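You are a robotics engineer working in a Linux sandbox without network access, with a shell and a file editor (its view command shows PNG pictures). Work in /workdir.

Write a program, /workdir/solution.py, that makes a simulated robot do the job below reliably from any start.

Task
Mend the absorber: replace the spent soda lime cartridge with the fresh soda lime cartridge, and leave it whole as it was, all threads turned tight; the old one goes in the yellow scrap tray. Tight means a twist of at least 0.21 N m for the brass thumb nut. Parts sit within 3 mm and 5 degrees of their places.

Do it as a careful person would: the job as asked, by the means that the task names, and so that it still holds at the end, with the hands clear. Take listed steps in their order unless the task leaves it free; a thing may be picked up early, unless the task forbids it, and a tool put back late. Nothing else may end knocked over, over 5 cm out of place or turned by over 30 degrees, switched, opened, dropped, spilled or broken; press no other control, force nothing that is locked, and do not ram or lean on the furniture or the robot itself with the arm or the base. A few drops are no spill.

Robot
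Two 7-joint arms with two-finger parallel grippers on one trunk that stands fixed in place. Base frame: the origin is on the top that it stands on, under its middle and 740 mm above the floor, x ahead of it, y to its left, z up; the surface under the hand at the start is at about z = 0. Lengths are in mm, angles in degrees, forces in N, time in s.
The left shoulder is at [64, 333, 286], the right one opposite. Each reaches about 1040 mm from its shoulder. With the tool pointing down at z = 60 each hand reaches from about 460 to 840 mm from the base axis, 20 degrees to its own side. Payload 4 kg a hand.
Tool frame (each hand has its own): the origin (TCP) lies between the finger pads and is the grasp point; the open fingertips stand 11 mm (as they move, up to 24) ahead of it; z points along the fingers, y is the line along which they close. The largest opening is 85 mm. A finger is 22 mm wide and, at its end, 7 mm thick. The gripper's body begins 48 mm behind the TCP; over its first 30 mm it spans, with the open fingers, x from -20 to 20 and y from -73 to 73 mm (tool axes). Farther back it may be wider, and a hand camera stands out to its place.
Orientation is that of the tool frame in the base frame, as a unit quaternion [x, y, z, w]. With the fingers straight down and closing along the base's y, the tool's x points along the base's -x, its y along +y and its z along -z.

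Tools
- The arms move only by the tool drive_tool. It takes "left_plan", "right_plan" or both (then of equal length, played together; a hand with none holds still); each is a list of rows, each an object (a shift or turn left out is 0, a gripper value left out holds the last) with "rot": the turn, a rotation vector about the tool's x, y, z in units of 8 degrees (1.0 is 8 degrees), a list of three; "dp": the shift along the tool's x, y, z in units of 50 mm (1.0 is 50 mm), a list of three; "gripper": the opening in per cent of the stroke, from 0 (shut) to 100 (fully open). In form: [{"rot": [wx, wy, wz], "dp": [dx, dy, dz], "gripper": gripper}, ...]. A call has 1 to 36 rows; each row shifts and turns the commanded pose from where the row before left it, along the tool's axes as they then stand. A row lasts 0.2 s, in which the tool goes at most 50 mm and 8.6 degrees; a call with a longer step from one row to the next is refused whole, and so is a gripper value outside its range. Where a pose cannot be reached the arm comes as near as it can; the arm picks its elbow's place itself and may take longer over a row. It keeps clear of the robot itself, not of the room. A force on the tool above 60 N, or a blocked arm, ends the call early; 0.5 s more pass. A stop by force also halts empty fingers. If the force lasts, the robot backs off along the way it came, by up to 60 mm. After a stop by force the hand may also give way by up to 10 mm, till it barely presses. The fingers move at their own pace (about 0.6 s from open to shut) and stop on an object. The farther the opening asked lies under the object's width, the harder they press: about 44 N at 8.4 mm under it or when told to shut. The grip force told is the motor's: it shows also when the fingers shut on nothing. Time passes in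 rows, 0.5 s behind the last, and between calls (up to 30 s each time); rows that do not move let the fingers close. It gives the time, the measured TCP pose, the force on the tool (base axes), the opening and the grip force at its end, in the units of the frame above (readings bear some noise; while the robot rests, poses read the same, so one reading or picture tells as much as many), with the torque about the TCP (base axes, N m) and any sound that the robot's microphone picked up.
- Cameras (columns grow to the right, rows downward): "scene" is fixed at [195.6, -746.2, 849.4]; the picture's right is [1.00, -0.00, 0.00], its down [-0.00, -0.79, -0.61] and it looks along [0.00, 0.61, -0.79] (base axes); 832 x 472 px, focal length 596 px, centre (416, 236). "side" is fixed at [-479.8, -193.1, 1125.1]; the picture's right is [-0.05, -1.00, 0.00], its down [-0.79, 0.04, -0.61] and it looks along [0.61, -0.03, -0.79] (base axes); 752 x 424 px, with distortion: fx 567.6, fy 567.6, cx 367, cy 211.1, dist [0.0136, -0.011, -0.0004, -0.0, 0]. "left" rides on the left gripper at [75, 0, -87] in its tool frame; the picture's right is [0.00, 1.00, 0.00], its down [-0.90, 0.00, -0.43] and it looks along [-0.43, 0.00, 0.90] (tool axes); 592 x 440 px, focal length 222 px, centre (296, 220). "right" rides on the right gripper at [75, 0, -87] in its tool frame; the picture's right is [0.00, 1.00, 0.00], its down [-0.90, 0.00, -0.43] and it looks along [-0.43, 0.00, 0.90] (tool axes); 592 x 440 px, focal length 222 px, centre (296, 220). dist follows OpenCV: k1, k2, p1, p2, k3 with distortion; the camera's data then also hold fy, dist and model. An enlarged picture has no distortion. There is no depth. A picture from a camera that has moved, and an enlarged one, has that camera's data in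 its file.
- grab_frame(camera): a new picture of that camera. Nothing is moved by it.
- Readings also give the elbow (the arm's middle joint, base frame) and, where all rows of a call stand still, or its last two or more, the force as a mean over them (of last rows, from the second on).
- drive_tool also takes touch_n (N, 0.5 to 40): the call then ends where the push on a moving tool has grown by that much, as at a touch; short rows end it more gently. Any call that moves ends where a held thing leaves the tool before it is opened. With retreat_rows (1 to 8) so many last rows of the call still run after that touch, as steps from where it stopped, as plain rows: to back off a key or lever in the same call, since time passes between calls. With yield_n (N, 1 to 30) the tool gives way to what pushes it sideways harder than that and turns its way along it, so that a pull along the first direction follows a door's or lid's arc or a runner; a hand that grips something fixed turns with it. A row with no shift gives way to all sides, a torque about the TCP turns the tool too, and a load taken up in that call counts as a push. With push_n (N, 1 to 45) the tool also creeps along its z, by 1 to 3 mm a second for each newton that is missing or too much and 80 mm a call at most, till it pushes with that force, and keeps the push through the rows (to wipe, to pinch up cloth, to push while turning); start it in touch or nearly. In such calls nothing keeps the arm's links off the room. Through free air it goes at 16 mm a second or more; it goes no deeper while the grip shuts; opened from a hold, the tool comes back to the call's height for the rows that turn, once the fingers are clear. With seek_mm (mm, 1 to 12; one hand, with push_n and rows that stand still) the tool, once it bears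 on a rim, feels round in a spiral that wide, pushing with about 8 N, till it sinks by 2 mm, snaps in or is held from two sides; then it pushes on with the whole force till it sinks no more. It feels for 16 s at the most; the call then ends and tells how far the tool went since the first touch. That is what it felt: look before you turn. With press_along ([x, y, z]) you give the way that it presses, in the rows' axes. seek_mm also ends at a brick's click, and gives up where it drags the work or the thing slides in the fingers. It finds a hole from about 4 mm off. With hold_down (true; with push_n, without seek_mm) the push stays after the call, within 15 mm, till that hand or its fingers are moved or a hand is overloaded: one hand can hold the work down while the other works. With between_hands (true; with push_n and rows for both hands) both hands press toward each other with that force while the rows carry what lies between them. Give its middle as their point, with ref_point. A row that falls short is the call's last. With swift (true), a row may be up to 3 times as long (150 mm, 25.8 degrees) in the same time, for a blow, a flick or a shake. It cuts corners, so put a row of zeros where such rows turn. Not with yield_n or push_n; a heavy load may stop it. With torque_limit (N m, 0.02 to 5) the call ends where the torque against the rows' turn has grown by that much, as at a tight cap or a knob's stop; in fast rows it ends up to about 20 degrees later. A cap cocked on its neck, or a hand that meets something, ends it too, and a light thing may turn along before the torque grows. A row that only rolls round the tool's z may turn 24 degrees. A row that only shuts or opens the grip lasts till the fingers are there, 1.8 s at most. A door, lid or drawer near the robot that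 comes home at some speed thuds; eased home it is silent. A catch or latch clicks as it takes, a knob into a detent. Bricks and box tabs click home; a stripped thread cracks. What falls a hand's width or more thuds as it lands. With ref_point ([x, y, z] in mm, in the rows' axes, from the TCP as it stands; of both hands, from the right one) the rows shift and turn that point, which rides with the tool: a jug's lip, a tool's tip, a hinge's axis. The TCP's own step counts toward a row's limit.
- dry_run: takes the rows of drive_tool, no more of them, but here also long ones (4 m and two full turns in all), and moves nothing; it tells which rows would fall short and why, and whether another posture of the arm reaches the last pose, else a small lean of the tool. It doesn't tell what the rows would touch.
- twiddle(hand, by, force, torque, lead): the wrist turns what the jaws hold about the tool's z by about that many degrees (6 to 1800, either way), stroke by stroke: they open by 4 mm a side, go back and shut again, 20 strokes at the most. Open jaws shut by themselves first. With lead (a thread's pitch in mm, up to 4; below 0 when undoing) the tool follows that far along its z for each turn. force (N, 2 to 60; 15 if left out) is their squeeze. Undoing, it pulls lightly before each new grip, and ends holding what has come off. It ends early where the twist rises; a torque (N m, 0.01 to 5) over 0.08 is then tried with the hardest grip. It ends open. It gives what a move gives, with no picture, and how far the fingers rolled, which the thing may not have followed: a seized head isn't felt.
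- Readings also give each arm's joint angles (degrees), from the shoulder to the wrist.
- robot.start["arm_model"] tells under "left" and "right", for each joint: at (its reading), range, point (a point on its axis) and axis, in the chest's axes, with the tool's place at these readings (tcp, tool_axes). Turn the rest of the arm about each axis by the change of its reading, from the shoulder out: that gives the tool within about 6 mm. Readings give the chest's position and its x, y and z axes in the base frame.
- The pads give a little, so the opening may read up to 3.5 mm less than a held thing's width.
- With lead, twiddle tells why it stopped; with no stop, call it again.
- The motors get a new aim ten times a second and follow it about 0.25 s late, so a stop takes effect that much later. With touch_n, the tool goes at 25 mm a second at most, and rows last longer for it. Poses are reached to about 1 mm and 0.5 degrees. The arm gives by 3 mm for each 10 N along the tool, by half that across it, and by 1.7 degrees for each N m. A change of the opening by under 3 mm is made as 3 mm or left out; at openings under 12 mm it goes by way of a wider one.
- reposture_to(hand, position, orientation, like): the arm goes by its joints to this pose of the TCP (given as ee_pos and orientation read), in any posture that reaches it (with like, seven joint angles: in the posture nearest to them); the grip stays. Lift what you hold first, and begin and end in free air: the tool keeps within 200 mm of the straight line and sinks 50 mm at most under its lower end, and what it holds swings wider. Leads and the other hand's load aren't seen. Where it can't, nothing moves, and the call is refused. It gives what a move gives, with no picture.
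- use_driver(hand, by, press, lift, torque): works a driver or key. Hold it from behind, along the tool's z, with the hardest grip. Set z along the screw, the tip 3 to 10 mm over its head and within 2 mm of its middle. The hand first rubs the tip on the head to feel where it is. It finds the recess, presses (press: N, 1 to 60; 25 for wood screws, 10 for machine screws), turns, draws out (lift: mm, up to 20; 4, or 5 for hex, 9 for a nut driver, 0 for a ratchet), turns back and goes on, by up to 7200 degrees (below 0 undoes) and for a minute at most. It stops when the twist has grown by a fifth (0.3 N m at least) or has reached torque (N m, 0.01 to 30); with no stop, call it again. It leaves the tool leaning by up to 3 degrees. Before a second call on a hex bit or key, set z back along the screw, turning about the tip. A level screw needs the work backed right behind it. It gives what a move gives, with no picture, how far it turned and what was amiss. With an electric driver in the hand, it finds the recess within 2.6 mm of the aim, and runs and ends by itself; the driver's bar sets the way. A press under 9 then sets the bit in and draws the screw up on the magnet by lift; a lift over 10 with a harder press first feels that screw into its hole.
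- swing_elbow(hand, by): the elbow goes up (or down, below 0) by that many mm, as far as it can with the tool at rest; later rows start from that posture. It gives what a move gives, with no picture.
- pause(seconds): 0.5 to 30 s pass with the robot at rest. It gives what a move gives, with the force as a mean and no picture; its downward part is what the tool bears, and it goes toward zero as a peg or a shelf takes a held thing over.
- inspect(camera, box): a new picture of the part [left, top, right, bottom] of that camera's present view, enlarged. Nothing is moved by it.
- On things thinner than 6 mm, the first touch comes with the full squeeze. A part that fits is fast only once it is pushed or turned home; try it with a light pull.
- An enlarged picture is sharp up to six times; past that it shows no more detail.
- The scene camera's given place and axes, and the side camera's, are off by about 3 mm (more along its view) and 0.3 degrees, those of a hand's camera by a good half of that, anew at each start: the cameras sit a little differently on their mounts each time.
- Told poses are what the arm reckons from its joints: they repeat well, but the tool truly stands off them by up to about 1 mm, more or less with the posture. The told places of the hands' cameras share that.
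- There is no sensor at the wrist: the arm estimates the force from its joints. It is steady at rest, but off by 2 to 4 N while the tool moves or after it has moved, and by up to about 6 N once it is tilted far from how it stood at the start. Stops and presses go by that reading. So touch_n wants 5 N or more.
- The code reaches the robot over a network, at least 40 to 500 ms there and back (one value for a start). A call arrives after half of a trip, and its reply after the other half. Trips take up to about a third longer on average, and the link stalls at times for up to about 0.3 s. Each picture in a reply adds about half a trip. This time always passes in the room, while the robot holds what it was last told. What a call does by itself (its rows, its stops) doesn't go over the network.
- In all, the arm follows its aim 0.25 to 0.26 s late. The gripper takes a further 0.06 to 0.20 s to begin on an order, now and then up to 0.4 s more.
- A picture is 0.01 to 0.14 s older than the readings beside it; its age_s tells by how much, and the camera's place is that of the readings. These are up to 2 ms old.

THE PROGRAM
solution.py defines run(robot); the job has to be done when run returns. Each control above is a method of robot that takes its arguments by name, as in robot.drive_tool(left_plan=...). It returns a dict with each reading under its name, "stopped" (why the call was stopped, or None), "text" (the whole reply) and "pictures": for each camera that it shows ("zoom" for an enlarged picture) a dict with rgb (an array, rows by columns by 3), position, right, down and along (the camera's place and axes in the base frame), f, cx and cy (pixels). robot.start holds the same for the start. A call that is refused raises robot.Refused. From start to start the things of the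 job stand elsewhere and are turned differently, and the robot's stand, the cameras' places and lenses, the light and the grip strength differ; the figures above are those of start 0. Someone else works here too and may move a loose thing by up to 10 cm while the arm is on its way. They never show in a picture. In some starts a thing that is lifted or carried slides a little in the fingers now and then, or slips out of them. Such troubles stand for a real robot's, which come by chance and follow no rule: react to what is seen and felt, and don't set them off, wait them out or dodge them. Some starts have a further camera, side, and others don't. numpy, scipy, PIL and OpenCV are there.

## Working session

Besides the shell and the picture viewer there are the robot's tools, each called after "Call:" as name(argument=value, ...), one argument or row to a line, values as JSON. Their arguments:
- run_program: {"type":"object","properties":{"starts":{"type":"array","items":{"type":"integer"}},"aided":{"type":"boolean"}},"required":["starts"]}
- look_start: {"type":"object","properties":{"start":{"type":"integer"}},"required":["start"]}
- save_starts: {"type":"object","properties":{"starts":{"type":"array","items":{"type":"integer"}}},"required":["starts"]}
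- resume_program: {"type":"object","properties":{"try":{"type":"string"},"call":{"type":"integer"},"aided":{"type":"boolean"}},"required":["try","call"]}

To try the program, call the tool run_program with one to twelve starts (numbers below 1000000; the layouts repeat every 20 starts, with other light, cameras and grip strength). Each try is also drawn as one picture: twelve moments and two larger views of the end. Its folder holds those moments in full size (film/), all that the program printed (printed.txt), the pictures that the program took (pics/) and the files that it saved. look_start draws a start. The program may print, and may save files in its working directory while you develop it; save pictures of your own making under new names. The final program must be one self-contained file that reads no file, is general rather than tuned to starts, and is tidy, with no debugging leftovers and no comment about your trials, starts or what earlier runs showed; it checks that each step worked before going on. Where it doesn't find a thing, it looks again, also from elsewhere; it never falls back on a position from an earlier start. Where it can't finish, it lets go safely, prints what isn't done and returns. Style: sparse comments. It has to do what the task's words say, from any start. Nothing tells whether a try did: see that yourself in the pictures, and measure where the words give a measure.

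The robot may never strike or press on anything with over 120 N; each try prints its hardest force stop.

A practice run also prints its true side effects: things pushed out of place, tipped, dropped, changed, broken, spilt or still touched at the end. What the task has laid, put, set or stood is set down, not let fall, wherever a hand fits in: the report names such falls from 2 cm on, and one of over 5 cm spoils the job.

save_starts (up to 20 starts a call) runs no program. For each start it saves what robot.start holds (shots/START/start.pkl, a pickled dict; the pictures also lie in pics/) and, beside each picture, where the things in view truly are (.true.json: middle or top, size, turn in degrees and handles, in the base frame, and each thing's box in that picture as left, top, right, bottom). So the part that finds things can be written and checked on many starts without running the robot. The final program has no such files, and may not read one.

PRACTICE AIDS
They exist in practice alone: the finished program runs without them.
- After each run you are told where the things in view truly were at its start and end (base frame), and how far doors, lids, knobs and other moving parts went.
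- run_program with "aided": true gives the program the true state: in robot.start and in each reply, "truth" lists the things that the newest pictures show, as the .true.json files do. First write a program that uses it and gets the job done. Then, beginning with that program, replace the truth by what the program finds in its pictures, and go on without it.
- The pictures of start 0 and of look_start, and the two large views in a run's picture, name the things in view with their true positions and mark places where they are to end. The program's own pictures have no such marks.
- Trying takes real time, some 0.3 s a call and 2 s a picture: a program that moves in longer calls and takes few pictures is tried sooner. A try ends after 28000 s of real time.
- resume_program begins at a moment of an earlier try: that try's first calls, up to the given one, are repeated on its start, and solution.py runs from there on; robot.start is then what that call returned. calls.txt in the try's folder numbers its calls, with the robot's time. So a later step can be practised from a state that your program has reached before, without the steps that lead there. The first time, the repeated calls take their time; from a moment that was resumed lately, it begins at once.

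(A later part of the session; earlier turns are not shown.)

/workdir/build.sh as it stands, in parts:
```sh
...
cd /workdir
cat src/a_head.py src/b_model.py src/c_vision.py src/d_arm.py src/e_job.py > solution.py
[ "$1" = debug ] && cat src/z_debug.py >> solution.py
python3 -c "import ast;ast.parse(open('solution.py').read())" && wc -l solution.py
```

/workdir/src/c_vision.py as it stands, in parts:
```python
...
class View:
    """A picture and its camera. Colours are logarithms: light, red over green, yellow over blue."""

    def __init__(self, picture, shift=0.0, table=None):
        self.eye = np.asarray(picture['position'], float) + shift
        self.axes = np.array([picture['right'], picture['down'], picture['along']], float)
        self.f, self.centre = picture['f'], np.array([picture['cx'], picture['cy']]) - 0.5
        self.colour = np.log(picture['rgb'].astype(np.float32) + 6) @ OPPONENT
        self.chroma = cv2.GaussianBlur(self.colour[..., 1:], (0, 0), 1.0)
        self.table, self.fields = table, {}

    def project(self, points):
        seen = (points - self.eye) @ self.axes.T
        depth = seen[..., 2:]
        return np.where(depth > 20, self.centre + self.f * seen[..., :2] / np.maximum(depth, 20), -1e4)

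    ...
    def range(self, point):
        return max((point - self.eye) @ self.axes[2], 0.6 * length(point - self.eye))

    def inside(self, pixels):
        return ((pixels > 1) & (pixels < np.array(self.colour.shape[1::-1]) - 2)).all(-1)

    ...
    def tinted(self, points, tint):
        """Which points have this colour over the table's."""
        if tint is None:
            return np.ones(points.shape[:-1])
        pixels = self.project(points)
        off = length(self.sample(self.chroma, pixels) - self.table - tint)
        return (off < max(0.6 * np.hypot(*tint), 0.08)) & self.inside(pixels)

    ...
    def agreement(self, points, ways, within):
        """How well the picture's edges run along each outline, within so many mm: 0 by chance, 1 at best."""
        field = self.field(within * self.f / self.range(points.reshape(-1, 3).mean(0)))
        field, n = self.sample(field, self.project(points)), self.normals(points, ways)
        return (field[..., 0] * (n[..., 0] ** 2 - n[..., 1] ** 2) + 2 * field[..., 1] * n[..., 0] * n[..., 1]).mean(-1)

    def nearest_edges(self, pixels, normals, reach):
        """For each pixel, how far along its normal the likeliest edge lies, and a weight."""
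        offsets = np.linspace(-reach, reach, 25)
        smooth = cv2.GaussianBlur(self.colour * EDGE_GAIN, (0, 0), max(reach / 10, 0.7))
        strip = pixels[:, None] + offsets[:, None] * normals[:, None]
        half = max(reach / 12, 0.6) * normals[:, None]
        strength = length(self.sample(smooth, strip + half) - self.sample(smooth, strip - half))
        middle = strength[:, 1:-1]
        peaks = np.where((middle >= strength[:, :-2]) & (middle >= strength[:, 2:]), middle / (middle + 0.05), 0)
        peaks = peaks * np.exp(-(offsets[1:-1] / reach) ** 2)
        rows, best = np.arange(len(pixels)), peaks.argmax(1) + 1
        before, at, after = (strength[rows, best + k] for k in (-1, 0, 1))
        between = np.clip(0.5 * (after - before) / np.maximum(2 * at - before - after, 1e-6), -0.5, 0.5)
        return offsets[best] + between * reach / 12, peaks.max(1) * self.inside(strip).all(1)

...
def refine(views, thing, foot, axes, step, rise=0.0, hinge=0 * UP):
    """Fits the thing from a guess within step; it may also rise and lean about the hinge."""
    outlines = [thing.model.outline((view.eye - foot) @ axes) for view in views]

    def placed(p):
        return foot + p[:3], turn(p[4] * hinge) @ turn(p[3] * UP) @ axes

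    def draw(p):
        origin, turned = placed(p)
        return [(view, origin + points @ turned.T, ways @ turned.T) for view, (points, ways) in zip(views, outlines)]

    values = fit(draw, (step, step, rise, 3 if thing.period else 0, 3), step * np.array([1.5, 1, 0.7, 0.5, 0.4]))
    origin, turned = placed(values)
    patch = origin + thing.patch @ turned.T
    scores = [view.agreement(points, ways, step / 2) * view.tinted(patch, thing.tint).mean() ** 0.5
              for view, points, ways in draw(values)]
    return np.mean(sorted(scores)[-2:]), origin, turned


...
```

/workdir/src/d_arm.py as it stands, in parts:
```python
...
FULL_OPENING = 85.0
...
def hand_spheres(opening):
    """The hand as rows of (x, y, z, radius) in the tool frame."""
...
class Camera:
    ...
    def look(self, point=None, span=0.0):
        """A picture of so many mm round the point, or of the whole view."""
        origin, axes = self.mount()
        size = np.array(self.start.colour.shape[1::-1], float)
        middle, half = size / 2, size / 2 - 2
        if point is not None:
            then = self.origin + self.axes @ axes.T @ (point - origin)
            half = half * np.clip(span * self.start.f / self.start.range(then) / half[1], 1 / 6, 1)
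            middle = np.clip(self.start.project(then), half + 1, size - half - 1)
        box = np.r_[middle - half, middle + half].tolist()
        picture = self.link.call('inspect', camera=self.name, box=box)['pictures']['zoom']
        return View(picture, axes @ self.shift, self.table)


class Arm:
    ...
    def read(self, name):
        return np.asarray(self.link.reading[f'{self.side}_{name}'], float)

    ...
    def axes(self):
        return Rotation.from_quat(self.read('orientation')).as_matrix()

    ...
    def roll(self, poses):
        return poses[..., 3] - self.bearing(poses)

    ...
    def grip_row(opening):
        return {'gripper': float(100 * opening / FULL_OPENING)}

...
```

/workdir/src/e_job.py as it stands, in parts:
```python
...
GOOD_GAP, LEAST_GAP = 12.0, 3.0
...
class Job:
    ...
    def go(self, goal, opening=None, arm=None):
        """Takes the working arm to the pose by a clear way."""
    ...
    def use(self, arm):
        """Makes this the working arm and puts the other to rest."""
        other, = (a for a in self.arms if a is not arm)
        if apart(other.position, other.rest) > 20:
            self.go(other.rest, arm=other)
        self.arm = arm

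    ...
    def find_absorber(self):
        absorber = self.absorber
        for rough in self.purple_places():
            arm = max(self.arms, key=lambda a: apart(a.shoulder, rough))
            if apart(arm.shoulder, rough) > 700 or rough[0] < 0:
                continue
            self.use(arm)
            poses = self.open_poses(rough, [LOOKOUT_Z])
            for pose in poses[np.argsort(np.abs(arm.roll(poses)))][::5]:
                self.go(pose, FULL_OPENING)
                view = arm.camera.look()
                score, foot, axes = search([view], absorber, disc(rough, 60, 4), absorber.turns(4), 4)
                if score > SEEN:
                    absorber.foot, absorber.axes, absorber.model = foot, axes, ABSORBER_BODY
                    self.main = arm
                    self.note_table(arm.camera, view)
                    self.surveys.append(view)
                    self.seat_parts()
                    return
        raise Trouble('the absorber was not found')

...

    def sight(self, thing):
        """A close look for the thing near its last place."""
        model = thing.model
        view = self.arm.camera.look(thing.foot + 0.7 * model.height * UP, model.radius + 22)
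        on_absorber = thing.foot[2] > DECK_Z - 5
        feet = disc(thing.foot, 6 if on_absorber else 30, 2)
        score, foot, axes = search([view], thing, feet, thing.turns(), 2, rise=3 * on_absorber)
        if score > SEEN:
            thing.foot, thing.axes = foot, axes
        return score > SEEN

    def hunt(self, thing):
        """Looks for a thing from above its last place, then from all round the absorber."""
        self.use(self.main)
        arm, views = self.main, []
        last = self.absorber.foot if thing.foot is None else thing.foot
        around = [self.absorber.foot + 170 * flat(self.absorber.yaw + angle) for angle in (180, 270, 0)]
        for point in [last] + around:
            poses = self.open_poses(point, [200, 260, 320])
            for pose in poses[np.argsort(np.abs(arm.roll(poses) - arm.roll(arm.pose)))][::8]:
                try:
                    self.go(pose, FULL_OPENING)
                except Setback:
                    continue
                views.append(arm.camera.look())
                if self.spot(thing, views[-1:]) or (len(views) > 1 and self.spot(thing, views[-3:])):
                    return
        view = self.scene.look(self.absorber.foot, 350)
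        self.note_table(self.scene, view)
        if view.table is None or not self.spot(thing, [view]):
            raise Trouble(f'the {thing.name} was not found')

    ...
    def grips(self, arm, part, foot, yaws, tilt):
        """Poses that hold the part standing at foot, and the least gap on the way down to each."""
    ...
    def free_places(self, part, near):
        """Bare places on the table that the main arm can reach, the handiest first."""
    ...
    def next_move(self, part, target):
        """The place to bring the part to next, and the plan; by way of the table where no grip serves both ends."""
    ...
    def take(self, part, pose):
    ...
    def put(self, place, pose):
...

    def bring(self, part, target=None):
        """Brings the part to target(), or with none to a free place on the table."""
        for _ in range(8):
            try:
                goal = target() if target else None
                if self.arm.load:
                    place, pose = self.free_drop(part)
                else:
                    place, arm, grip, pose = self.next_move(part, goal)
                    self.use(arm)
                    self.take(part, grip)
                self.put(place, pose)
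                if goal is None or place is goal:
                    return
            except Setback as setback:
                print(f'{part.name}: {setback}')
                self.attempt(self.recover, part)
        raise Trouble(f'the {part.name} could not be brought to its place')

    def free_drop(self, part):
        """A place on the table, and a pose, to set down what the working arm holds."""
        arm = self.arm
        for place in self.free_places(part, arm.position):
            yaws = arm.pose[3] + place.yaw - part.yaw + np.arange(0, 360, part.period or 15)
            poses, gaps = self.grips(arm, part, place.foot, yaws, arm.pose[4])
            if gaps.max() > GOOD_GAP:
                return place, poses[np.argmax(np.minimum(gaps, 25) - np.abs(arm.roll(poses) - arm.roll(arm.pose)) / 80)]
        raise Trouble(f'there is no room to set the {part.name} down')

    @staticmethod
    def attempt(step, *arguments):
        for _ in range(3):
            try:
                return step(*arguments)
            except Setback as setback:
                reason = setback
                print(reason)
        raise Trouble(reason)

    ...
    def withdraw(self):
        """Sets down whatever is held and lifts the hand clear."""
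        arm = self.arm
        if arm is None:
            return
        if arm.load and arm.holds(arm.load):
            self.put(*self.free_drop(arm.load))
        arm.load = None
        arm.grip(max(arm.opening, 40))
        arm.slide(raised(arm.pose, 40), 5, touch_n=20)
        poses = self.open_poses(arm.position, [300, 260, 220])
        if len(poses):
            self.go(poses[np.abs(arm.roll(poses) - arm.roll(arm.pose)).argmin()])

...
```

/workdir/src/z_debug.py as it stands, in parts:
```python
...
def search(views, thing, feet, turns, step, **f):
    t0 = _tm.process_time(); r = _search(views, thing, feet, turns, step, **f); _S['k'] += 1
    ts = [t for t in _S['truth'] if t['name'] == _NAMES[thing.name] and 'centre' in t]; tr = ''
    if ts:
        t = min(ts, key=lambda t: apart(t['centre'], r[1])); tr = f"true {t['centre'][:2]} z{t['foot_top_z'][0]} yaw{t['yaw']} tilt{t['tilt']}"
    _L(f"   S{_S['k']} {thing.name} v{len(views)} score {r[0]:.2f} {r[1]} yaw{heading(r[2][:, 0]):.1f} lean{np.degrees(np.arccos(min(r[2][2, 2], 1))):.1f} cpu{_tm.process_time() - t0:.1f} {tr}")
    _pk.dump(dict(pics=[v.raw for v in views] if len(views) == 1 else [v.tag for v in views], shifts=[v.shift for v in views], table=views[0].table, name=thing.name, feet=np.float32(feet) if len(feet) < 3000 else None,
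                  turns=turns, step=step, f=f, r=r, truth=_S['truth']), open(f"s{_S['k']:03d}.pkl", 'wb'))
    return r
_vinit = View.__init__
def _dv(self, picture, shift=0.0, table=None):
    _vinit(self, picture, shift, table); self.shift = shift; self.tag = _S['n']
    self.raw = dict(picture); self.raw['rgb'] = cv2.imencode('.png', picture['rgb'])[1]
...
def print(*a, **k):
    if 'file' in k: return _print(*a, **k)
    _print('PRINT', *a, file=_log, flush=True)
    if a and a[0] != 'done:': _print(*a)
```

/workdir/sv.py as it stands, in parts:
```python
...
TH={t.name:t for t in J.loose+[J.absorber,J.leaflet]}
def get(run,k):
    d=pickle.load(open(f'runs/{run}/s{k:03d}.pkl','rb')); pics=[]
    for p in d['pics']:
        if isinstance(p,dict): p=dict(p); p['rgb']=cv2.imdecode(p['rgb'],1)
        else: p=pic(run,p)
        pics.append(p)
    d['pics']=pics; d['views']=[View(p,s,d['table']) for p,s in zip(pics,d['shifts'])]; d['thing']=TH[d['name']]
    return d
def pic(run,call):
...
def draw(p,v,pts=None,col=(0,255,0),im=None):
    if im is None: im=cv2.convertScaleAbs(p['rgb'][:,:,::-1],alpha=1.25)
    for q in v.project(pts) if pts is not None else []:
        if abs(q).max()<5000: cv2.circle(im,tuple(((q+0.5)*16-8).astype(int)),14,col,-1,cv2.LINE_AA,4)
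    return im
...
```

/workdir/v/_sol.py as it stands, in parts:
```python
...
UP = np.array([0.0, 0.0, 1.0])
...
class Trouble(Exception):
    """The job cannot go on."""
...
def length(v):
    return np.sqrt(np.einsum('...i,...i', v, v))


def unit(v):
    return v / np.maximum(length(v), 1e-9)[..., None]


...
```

View /workdir/v/a.png

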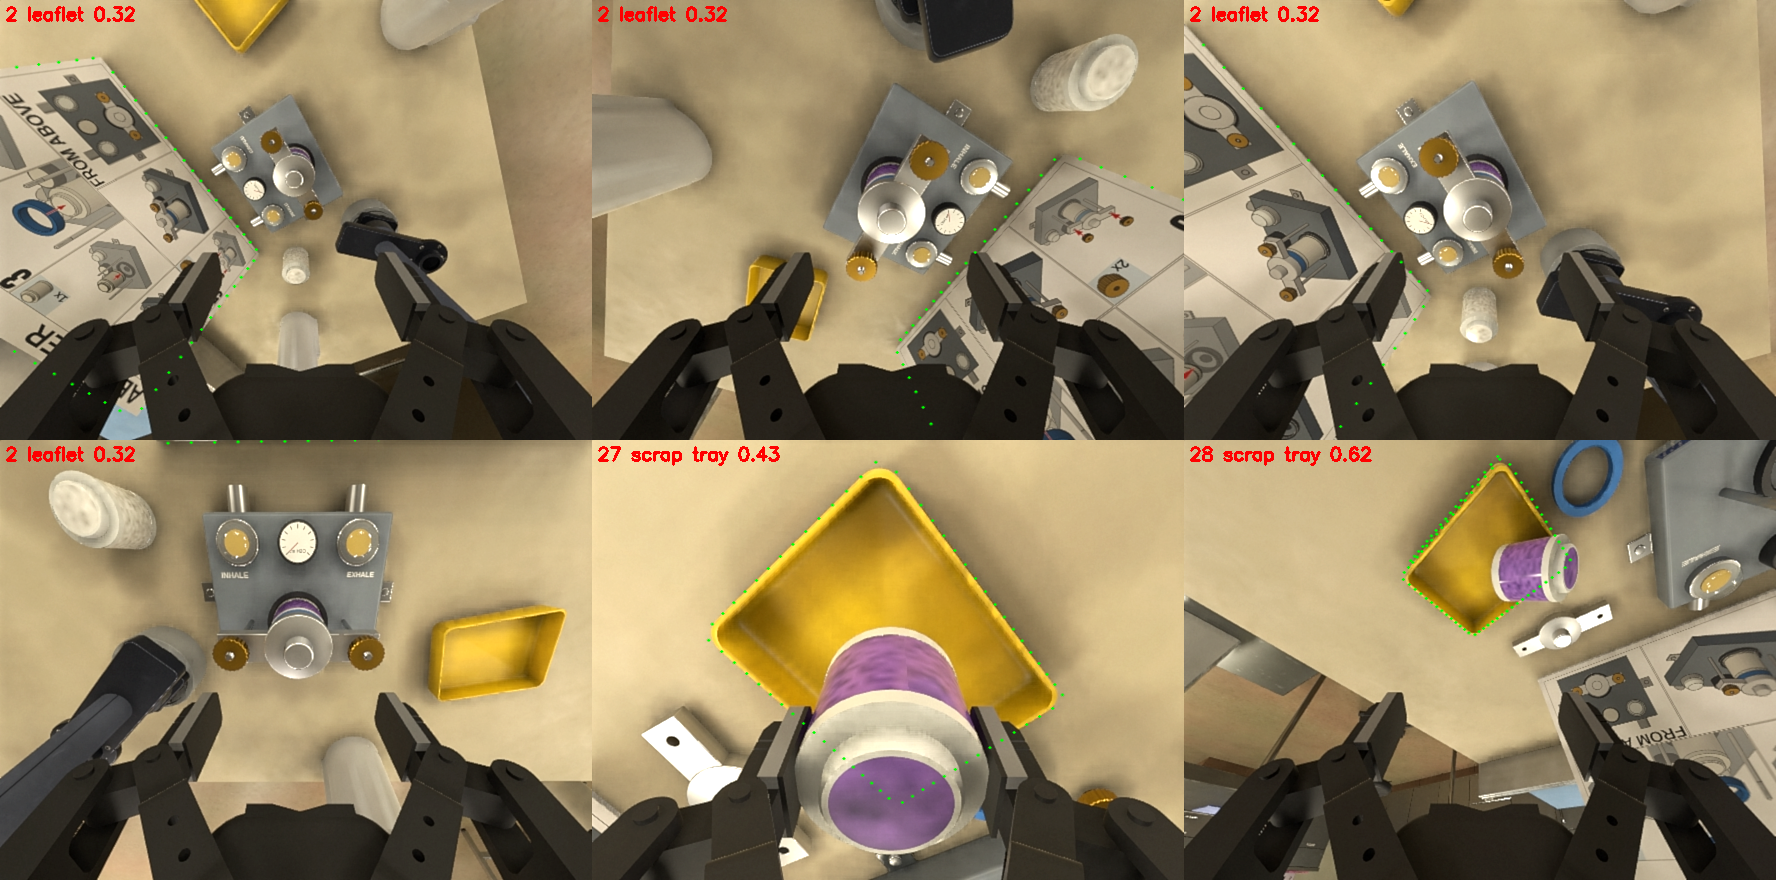

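```bash
cd /workdir && python3 - <<'EOF'
s=open('src/c_vision.py').read()
s=s.replace('''    """A picture and its camera. Colours are logarithms: light, red over green, yellow over blue."""

    def __init__(self, picture, shift=0.0, table=None):''','''    """A picture and its camera. Colours are logarithms: light, red over green, yellow over blue.

    table is the table's colour; screens are spheres (x, y, z, radius) that hide what lies behind them.
    """

    def __init__(self, picture, shift=0.0, table=None, screens=np.zeros((0, 4))):''')
s=s.replace("self.table, self.fields = table, {}","self.table, self.screens, self.fields = table, screens, {}")
s=s.replace('''    @staticmethod
    def sample''','''    def shown(self, points):
        centres, radii = self.screens[:, :3] - self.eye, self.screens[:, 3]
        along = unit(points - self.eye) @ centres.T
        hidden = (along ** 2 > length(centres) ** 2 - radii ** 2) & (along > 0) & (along < length(points - self.eye)[:, None])
        return self.inside(self.project(points)) & ~hidden.any(1)

    @staticmethod
    def sample''')
s=s.replace('''    def nearest_edges''','''    def likeness(self, points, ways, patch, tint, within):
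        """The agreement of what shows of an outline, less if that is under half or the patch has another colour."""
        shown, open_patch = self.shown(points), self.shown(patch)
        if not shown.any() or not open_patch.any():
            return 0.0
        trust = min(2 * shown.mean(), 1) * self.tinted(patch[open_patch], tint).mean() ** 0.5
        return trust * self.agreement(points[shown], ways[shown], within)

    def nearest_edges''')
s=s.replace('''    scores = [view.agreement(points, ways, step / 2) * view.tinted(patch, thing.tint).mean() ** 0.5
              for view, points, ways in draw(values)]
''','''    scores = [view.likeness(points, ways, patch, thing.tint, step / 2) for view, points, ways in draw(values)]
''')
open('src/c_vision.py','w').write(s)
s=open('src/d_arm.py').read()
s=s.replace('''        return View(picture, axes @ self.shift, self.table)
''','''        screens = hand_spheres(self.arm.opening) if self.arm else np.zeros((0, 4))
        screens = screens[screens[:, 2] > -80]
        return View(picture, axes @ self.shift, self.table, np.c_[origin + screens[:, :3] @ axes.T, screens[:, 3]])
''')
s=s.replace("float(100 * opening / FULL_OPENING)","float(min(100 * opening / FULL_OPENING, 100))")
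open('src/d_arm.py','w').write(s)

s=open('src/e_job.py').read()
s=s.replace('''    def sight(self, thing):
        """A close look for the thing near its last place."""
        model = thing.model
        view = self.arm.camera.look(thing.foot + 0.7 * model.height * UP, model.radius + 22)
''','''    def look_past_load(self, *window):
        view, load = self.arm.camera.look(*window), self.arm.load
        if load:
            middles = load.foot + np.outer((0.25, 0.75), load.model.height * load.axes[:, 2])
            view.screens = np.vstack([view.screens, np.c_[middles, np.full(2, load.model.radius + 3)]])
        return view

    def sight(self, thing):
        """A close look for the thing near its last place."""
        model = thing.model
        view = self.look_past_load(thing.foot + 0.7 * model.height * UP, model.radius + 22)
''')
s=s.replace('''        self.use(self.main)
        arm, views = self.main, []
''','''        if not self.arm.load:
            self.use(self.main)
        arm, views = self.arm, []
''')
s=s.replace('''                    self.go(pose, FULL_OPENING)
                except Setback:
                    continue
                views.append(arm.camera.look())
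''','''                    self.go(pose, None if arm.load else FULL_OPENING)
                except Setback:
                    continue
                views.append(self.look_past_load())
''')
a=s.index("    def bring(self"); b=s.index("    @staticmethod\n    def attempt")
s=s[:a]+'''    def bring(self, part, target=None):
        """Brings the part to target(), or with none to a free place on the table."""
        for count in range(8):
            try:
                goal = target() if target else None
                if self.arm.load:
                    place, pose = self.put_plan(goal if count % 2 else None)
                else:
                    place, arm, grip, pose = self.next_move(part, goal)
                    self.use(arm)
                    self.take(part, grip)
                self.put(place, pose)
                if goal is None or place is goal:
                    return
            except Setback as setback:
                print(f'{part.name}: {setback}')
                self.attempt(self.recover, part)
        raise Trouble(f'the {part.name} could not be brought to its place')

    def put_plan(self, goal=None):
        """A place and a pose to set down what the working arm holds: the goal if it can be, else the table."""
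        arm, part = self.arm, self.arm.load
        for place in ([goal] if goal else []) + self.free_places(part, arm.position):
            yaws = arm.pose[3] + place.yaw - part.yaw + np.arange(0, 360, part.period or 15)
            poses, gaps = self.grips(arm, part, place.foot, yaws, arm.pose[4])
            if gaps.max() > GOOD_GAP:
                rolling = np.abs(arm.roll(poses) - arm.roll(arm.pose))
                return place, poses[np.argmax(np.minimum(gaps, 25) - rolling / 80)]
        raise Trouble(f'there is no room to set the {part.name} down')

'''+s[b:]
s=s.replace("self.put(*self.free_drop(arm.load))","self.put(*self.put_plan())")
open('src/e_job.py','w').write(s)
s=open('src/z_debug.py').read()
s=s.replace("def _dv(self, picture, shift=0.0, table=None):\n    _vinit(self, picture, shift, table)","def _dv(self, picture, shift=0.0, *a):\n    _vinit(self, picture, shift, *a)")
s=s.replace("table=views[0].table,","table=views[0].table, screens=[v.screens for v in views],")
open('src/z_debug.py','w').write(s)
s=open('sv.py').read()
s=s.replace("d['thing']=TH[d['name']]","d['thing']=TH[d['name']]\n    for v,sc in zip(d['views'],d.get('screens',[])): v.screens=sc")
open('sv.py','w').write(s)
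EOF
./build.sh debug; python3 fake.py 5; sed -n 20,62p runs/009_start14/log.txt | cut -c1-170; grep TEXT runs/009_start1[14]/log.txt | cut -c1-330 | head -5
```

```text
1358 solution.py
5 ok t 782 cpu 14 calls 297 pics 54 sw 3 worst (39, 'base', 'left', 'tighten the first ') q [ 64.  49. 113. 102. 136.]
    h100 thumL>ta 76 -127 h100 thumL>ta153 102 clamL>ta229 76 sealL>ta127 153 spenL>trt12 fresL>se sealL>se clamL>se thumL>se h100 thumL>se h100
#16 t24 drive l n7 g[]  -> [168.9 -84.0 199.3  45.0   0.2] w85.1 F[ 0.4 -0.2  0.1] Mz-0.16 q3 40 
#17 t25 swing l n0 g[] {'by': 21.47} -> [169.0 -84.1 199.7  44.9   0.1] w85.1 F[0.0 0.1 0.3] Mz-0.17 q3 26 
   TEXT t: 25.3 | left_ee_pos: [169.0, -84.1, 199.7] | left_orientation: [0.924, 0.382, 0.001, 0.001] | left_wrist_force: [0.0, 0.1, 0.3] | left_moment: [-0.11, -0.12, -0
#18 inspect left
#19 inspect left
  cal [171.5 -83.2   0.0] -44.92585408314641 [ 0.5 -1.4 -2.3] [11.8 35.1]
   S2 leaflet v4 score 0.32 [399.2  40.2 132.5] yaw-44.4 lean60.0 cpu1.4 true [414.0, 55.0] z0.0 yaw-44.0 tilt0
   S3 scrap tray v4 score 0.54 [ 316.6 -300.3    0.0] yaw145.4 lean0.0 cpu0.9 true [316.0, -299.0] z0.0 yaw-35.0 tilt0
   S4 fresh cartridge v4 score 0.82 [116.5 120.3   0.0] yaw0.0 lean0.0 cpu1.7 true [117.0, 122.0] z0.0 yaw-176.0 tilt0
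PRINT done: find the absorber, the tray and the fresh cartridge
> take thumb nut [133.2 -45.0 141.0 -74.9   0.0]
> unscrew thumb nut
#20 t33 drive l n9 g[44]  -> [148.3 -62.0 183.4 -25.0   0.2] w44.4 F[-0.2  0.3  0.1] Mz-0.03 q3 8 
#21 t35 drive l n7 g[44]  -> [133.1 -45.1 170.8 -79.0   0.1] w44.4 F[ 1.8  1.1 -0.4] Mz-0.15 q3 -3 
#22 inspect left
   S5 thumb nut v1 score 0.83 [133.4 -45.2 113.8] yaw0.0 lean0.0 cpu0.1 true [134.0, -45.0] z114.0 yaw-45.0 tilt0
#23 t36 drive l n1 g[]  -> [132.8 -44.9 162.8 -79.0   0.1] w44.4 F[1.1 0.8 0.1] Mz-0.10 q3 -3 
#24 t38 drive l n5 g[] {'touch_n': 9} -> [133.4 -45.2 140.6 -79.0   0.1] w44.4 F[ 0.7  1.0 -0.7] Mz-0.10 q3 -3 
#25 inspect left
   S6 thumb nut v1 score 0.72 [133.6 -44.8 113.7] yaw0.0 lean0.0 cpu0.1 true [134.0, -45.0] z114.0 yaw-45.0 tilt0
#26 t40 drive l n10 g[37]  -> [ 133.6  -44.8  140.6 -179.0    0.2] w37.7 F[ 0.2 -0.4 -1.3] Mz-0.12 q3 -29 
#27 t45 drive l n16 g[20]  -> [133.6 -44.5 140.9  20.9  -0.2] w27.4 F[ 1.3  2.1 -0.6] Mz-0.11 q3 21 
#28 t49 drive l n17 g[37]  -> [ 133.4  -45.0  140.4 -179.2   -0.3] w37.4 F[ 0.2  0.4 -0.6] Mz-0.13 q3 -30 
#29 t53 drive l n16 g[20]  -> [133.7 -44.3 140.8  21.2  -0.1] w28.1 F[ 2.2  3.1 -0.6] Mz-0.13 q3 22 
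#30 t58 drive l n17 g[37]  -> [ 134.2  -45.1  140.6 -179.1    0.0] w37.7 F[0.5 0.5 0.3] Mz-0.18 q3 -29 
#31 t62 drive l n16 g[20]  -> [133.1 -44.5 140.9  21.4   0.1] w27.8 F[1.9 3.1 0.9] Mz-0.04 q3 21 
#32 t66 drive l n17 g[37]  -> [ 133.3  -45.4  141.1 -179.4    0.0] w37.7 F[0.8 0.2 0.0] Mz-0.18 q3 -30 
#33 t70 drive l n16 g[20]  -> [133.8 -44.4 141.7  21.3  -0.1] w27.4 F[ 0.3  1.9 -0.2] Mz-0.11 q3 22 
#34 t74 drive l n17 g[37]  -> [ 133.5  -45.1  142.7 -179.2   -0.1] w37.4 F[ 0.4  0.2 -0.2] Mz-0.05 q3 -30 
#35 t78 drive l n16 g[20]  -> [133.8 -44.4 143.1  21.1  -0.1] w28.1 F[1.0 2.4 2.4] Mz-0.06 q3 22 
#36 t83 drive l n17 g[37]  -> [ 133.2  -45.0  142.5 -179.4   -0.1] w37.7 F[-0.2 -0.4 -1.1] Mz-0.06 q3 -31 
#37 t87 drive l n16 g[20]  -> [133.9 -44.4 143.1  21.0  -0.1] w27.8 F[0.4 2.9 1.8] Mz-0.09 q3 21 
#38 t92 drive l n17 g[37]  -> [ 133.8  -45.5  142.4 -179.3   -0.1] w37.7 F[ 1.2  0.0 -1.1] Mz-0.15 q3 -30 
#39 t96 drive l n16 g[20]  -> [133.6 -44.3 143.0  21.0  -0.1] w26.6 F[0.9 4.1 0.7] Mz-0.17 q3 20 
#40 t100 drive l n17 g[37]  -> [ 133.4  -45.6  143.3 -179.3   -0.2] w37.4 F[ 0.1  0.3 -0.2] Mz-0.06 q3 -30 
#41 t105 drive l n16 g[20]  -> [133.7 -44.3 143.4  21.0   0.2] w27.8 F[ 0.5  2.2 -0.3] Mz-0.04 q3 20 
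#42 t109 drive l n17 g[37]  -> [ 133.1  -45.2  143.8 -179.2    0.0] w37.7 F[ 0.7 -0.6  0.7] Mz-0.10 q3 -31 
#43 t113 drive l n16 g[20]  -> [133.9 -44.3 144.4  21.0   0.2] w27.8 F[ 2.7  2.9 -0.7] Mz-0.16 q3 20 
#44 t118 drive l n17 g[37]  -> [ 133.3  -45.1  145.0 -179.2    0.1] w37.7 F[ 0.7 -0.7 -0.7] Mz-0.07 q3 -31 
#45 t122 drive l n16 g[20]  -> [133.9 -44.4 145.5  20.7  -0.2] w27.4 F[1.0 3.0 2.7] Mz-0.17 q3 21 
#46 t127 drive l n17 g[37]  -> [ 133.4  -44.9  145.1 -179.1   -0.1] w37.4 F[ 0.5  0.4 -0.1] Mz-0.09 q3 -31 
#47 t131 drive l n16 g[20]  -> [133.3 -44.9 145.5  21.4   0.2] w27.8 F[0.6 3.2 0.0] Mz-0.12 q3 20 
#48 t136 drive l n17 g[37]  -> [ 134.1  -44.9  145.2 -179.2    0.0] w37.7 F[-0.6  0.7 -1.0] Mz-0.15 q3 -30 
runs/009_start11/log.txt:   TEXT t: 1.5 | left_ee_pos: [473.5, 501.9, 328.2] | left_orientation: [0.0, 1.0, 0.0, 0.001] | left_wrist_force: [-0.1, 1.4, -0.2] | left_moment: [-0.12, 0.09, 0.26] | left_gripper_width: 85.1 | left_grip_force: 0.1 | left_joint angles: [-1.0, 20.1, 32.0, 80.4, -10.6, 82.4, -147.2] | left_elbow: [207.9
runs/009_start11/log.txt:   TEXT t: 14.4 | left_ee_pos: [60.2, 630.1, 400.9] | left_orientation: [-0.342, 0.94, 0.003, -0.002] | left_wrist_force: [1.1, -0.7, -0.5] | left_moment: [0.26, 0.22, -0.02] | left_gripper_width: 85.1 | left_grip_force: 0.0 | left_joint angles: [-31.3, -5.9, 53.0, 92.6, 5.0, 90.7, -135.9] | left_elbow: 
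runs/009_start11/log.txt:   TEXT t: 17.7 | left_ee_pos: [60.3, 630.1, 400.9] | left_orientation: [-0.342, 0.94, 0.003, -0.002] | left_wrist_force: [1.5, -0.7, -0.7] | left_moment: [0.25, 0.28, -0.03] | left_gripper_width: 85.1 | left_grip_force: 0.1 | left_joint angles: [-31.3, -5.9, 52.9, 92.6, 5.0, 90.7, -135.9] | left_elbow: 
runs/009_start11/log.txt:   TEXT t: 26.3 | left_ee_pos: [60.2, 630.1, 400.9] | left_orientation: [-0.342, 0.94, 0.003, -0.002] | left_wrist_force: [1.3, -0.8, -0.6] | left_moment: [0.26, 0.26, -0.03] | left_gripper_width: 85.1 | left_grip_force: 0.0 | left_joint angles: [-31.3, -5.9, 52.9, 92.7, 5.0, 90.7, -135.9] | left_elbow: 
runs/009_start11/log.txt:   TEXT t: 29.6 | left_ee_pos: [60.2, 630.1, 400.9] | left_orientation: [-0.342, 0.94, 0.003, -0.002] | left_wrist_force: [1.5, -0.5, -0.4] | left_moment: [0.22, 0.28, -0.02] | left_gripper_width: 85.1 | left_grip_force: 0.1 | left_joint angles: [-31.3, -5.9, 52.9, 92.7, 5.0, 90.7, -135.9] | left_elbow: 
```

Call:
run_program(
  starts=[5,11,14,17],
  aided=true,
)

```text
start 5: the program ran to its end; ended at 1457 s after 546 calls; force stops 0; side effects: none; picture: runs/010_start5/film.png
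truly, at the start (base frame, mm): fresh soda lime cartridge middle [108.0, -175.0, 34.0], turned -123.0 degrees; seal ring middle [207.0, -118.0, 96.0], turned -45.0 degrees; clamp lid middle [207.0, -118.0, 116.0], turned -45.0 degrees; brass thumb nut middle [169.0, -80.0, 121.0], turned -45.0 degrees; brass thumb nut middle [245.0, -156.0, 121.0], turned -45.0 degrees; spent soda lime cartridge middle [207.0, -118.0, 64.0], turned -45.0 degrees; yellow scrap tray top [290.0, -341.0, 4.0], turned -81.0 degrees; leaflet middle [408.0, 58.0, 133.0], turned -36.0 degrees; scrap tray middle [290.0, -341.0, 15.0], turned -81.0 degrees
truly, at the end (base frame, mm): fresh soda lime cartridge middle [207.0, -119.0, 64.0], turned -36.0 degrees; seal ring middle [208.0, -119.0, 96.0], turned 61.0 degrees; clamp lid middle [206.0, -117.0, 120.0], turned -44.0 degrees; brass thumb nut middle [169.0, -80.0, 119.0], turned 160.0 degrees; brass thumb nut middle [175.0, -245.0, 8.0], turned -119.0 degrees; spent soda lime cartridge middle [291.0, -342.0, 38.0], turned -45.0 degrees; yellow scrap tray top [290.0, -341.0, 4.0], turned -81.0 degrees; scrap tray middle [290.0, -341.0, 15.0], turned -81.0 degrees; leaflet middle [408.0, 58.0, 133.0], turned -36.0 degrees
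thumb nut: the fingers missed the nut
thumb nut: the fingers missed the nut
thumb nut: the nut is not down on the lid
thumb nut: the fingers missed the nut
thumb nut: the thumb nut does not go down
thumb nut: the thumb nut is not where it was put
thumb nut: the thumb nut does not go down
thumb nut: the thumb nut does not go down
thumb nut: the thumb nut does not go down
thumb nut: the thumb nut does not go down
Stopped: the thumb nut could not be brought to its place. Not done: tighten the second nut
cpu 45

start 11: the program ran to its end; ended at 479 s after 227 calls; force stops 0; side effects: abs fresh is still touched; picture: runs/010_start11/film.png
truly, at the start (base frame, mm): fresh soda lime cartridge middle [184.0, 364.0, 34.0], turned 41.0 degrees; seal ring middle [271.0, 182.0, 96.0], turned -135.0 degrees; clamp lid middle [271.0, 182.0, 116.0], turned -135.0 degrees; brass thumb nut middle [309.0, 220.0, 121.0], turned -135.0 degrees; brass thumb nut middle [233.0, 144.0, 121.0], turned -135.0 degrees; spent soda lime cartridge middle [271.0, 182.0, 64.0], turned -135.0 degrees; yellow scrap tray top [141.0, -88.0, 4.0], turned -117.0 degrees; leaflet middle [513.0, 12.0, 133.0], turned -119.0 degrees; scrap tray middle [141.0, -88.0, 15.0], turned -117.0 degrees
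truly, at the end (base frame, mm): fresh soda lime cartridge middle [163.0, 236.0, 46.0], turned 85.0 degrees; seal ring middle [198.0, 272.0, 6.0], turned -105.0 degrees; clamp lid middle [288.0, -52.0, 15.0], turned -135.0 degrees; brass thumb nut middle [124.0, 216.0, 8.0], turned 35.0 degrees; brass thumb nut middle [127.0, 110.0, 8.0], turned -161.0 degrees; spent soda lime cartridge middle [140.0, -87.0, 38.0], turned 136.0 degrees; yellow scrap tray top [141.0, -88.0, 4.0], turned -117.0 degrees; scrap tray middle [141.0, -88.0, 15.0], turned -117.0 degrees; leaflet middle [513.0, 12.0, 133.0], turned -119.0 degrees
fresh cartridge: the fresh cartridge does not go down
fresh cartridge: the fresh cartridge does not go down
fresh cartridge: the fresh cartridge does not go down
fresh cartridge: the fresh cartridge does not go down
fresh cartridge: the fresh cartridge does not go down
fresh cartridge: the fresh cartridge does not go down
fresh cartridge: the fresh cartridge does not go down
fresh cartridge: the fresh cartridge does not go down
Stopped: the fresh cartridge could not be brought to its place. Not done: seat the fresh cartridge; put the seal ring back; put the lid back; tighten the first nut; tighten the second nut
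The hand could not be drawn well clear: the fresh cartridge does not go down
cpu 25

start 14: the program ran to its end; ended at 888 s after 402 calls; force stops 0; side effects: none; picture: runs/010_start14/film.png
truly, at the start (base frame, mm): fresh soda lime cartridge middle [117.0, 122.0, 34.0], turned -176.0 degrees; seal ring middle [172.0, -83.0, 96.0], turned -45.0 degrees; clamp lid middle [172.0, -83.0, 116.0], turned -45.0 degrees; brass thumb nut middle [134.0, -45.0, 121.0], turned -45.0 degrees; brass thumb nut middle [210.0, -121.0, 121.0], turned -45.0 degrees; spent soda lime cartridge middle [172.0, -83.0, 64.0], turned -45.0 degrees; yellow scrap tray top [316.0, -299.0, 4.0], turned -35.0 degrees; leaflet middle [414.0, 55.0, 133.0], turned -44.0 degrees; leaflet middle [603.0, 349.0, 133.0], turned 135.0 degrees; scrap tray middle [316.0, -299.0, 15.0], turned -35.0 degrees
truly, at the end (base frame, mm): fresh soda lime cartridge middle [172.0, -83.0, 64.0], turned -132.0 degrees; seal ring middle [172.0, -83.0, 96.0], turned -32.0 degrees; clamp lid middle [171.0, -82.0, 120.0], turned -44.0 degrees; brass thumb nut middle [134.0, -45.0, 119.0], turned 113.0 degrees; brass thumb nut middle [210.0, -121.0, 132.0], turned 30.0 degrees; spent soda lime cartridge middle [316.0, -301.0, 38.0], turned -45.0 degrees; yellow scrap tray top [316.0, -299.0, 4.0], turned -35.0 degrees; leaflet middle [414.0, 55.0, 133.0], turned -44.0 degrees; scrap tray middle [316.0, -299.0, 15.0], turned -35.0 degrees
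fresh cartridge: the fresh cartridge does not go down
thumb nut: the thumb nut is not where it was put
thumb nut: the thumb nut does not go down
thumb nut: the thumb nut is not where it was put
thumb nut: the thumb nut does not go down
thumb nut: the thumb nut does not go down
thumb nut: the thumb nut is not where it was put
Stopped: the thumb nut could not be brought to its place. Not done: tighten the second nut
cpu 36

start 17: the program ran to its end; ended at 985 s after 379 calls; force stops 0; side effects: none; picture: runs/010_start17/film.png
truly, at the start (base frame, mm): fresh soda lime cartridge middle [210.0, -45.0, 34.0], turned 140.0 degrees; seal ring middle [263.0, -180.0, 96.0], turned -90.0 degrees; clamp lid middle [263.0, -180.0, 116.0], turned -90.0 degrees; brass thumb nut middle [263.0, -126.0, 121.0], turned -90.0 degrees; brass thumb nut middle [263.0, -234.0, 121.0], turned -90.0 degrees; spent soda lime cartridge middle [263.0, -180.0, 64.0], turned -90.0 degrees; yellow scrap tray top [269.0, -432.0, 4.0], turned -113.0 degrees; leaflet middle [557.0, -248.0, 133.0], turned -106.0 degrees; scrap tray middle [269.0, -432.0, 15.0], turned -113.0 degrees
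truly, at the end (base frame, mm): fresh soda lime cartridge middle [263.0, -180.0, 64.0], turned 170.0 degrees; seal ring middle [263.0, -180.0, 96.0], turned -89.0 degrees; clamp lid middle [263.0, -179.0, 120.0], turned -89.0 degrees; brass thumb nut middle [263.0, -126.0, 119.0], turned 11.0 degrees; brass thumb nut middle [263.0, -234.0, 131.0], turned 133.0 degrees; spent soda lime cartridge middle [268.0, -432.0, 38.0], turned -165.0 degrees; yellow scrap tray top [269.0, -432.0, 4.0], turned -113.0 degrees; scrap tray middle [269.0, -432.0, 15.0], turned -113.0 degrees
thumb nut: the fingers missed the nut
thumb nut: the fingers missed the nut
clamp lid: stopped in row 3 (left hand): the held thing left the tool; the commanded pose is now the measured one
thumb nut: the thumb nut is not where it was put
thumb nut: the thumb nut did not come up
thumb nut: the thumb nut is not where it was
Stopped: there is no room to handle the thumb nut. Not done: tighten the second nut
cpu 59
```

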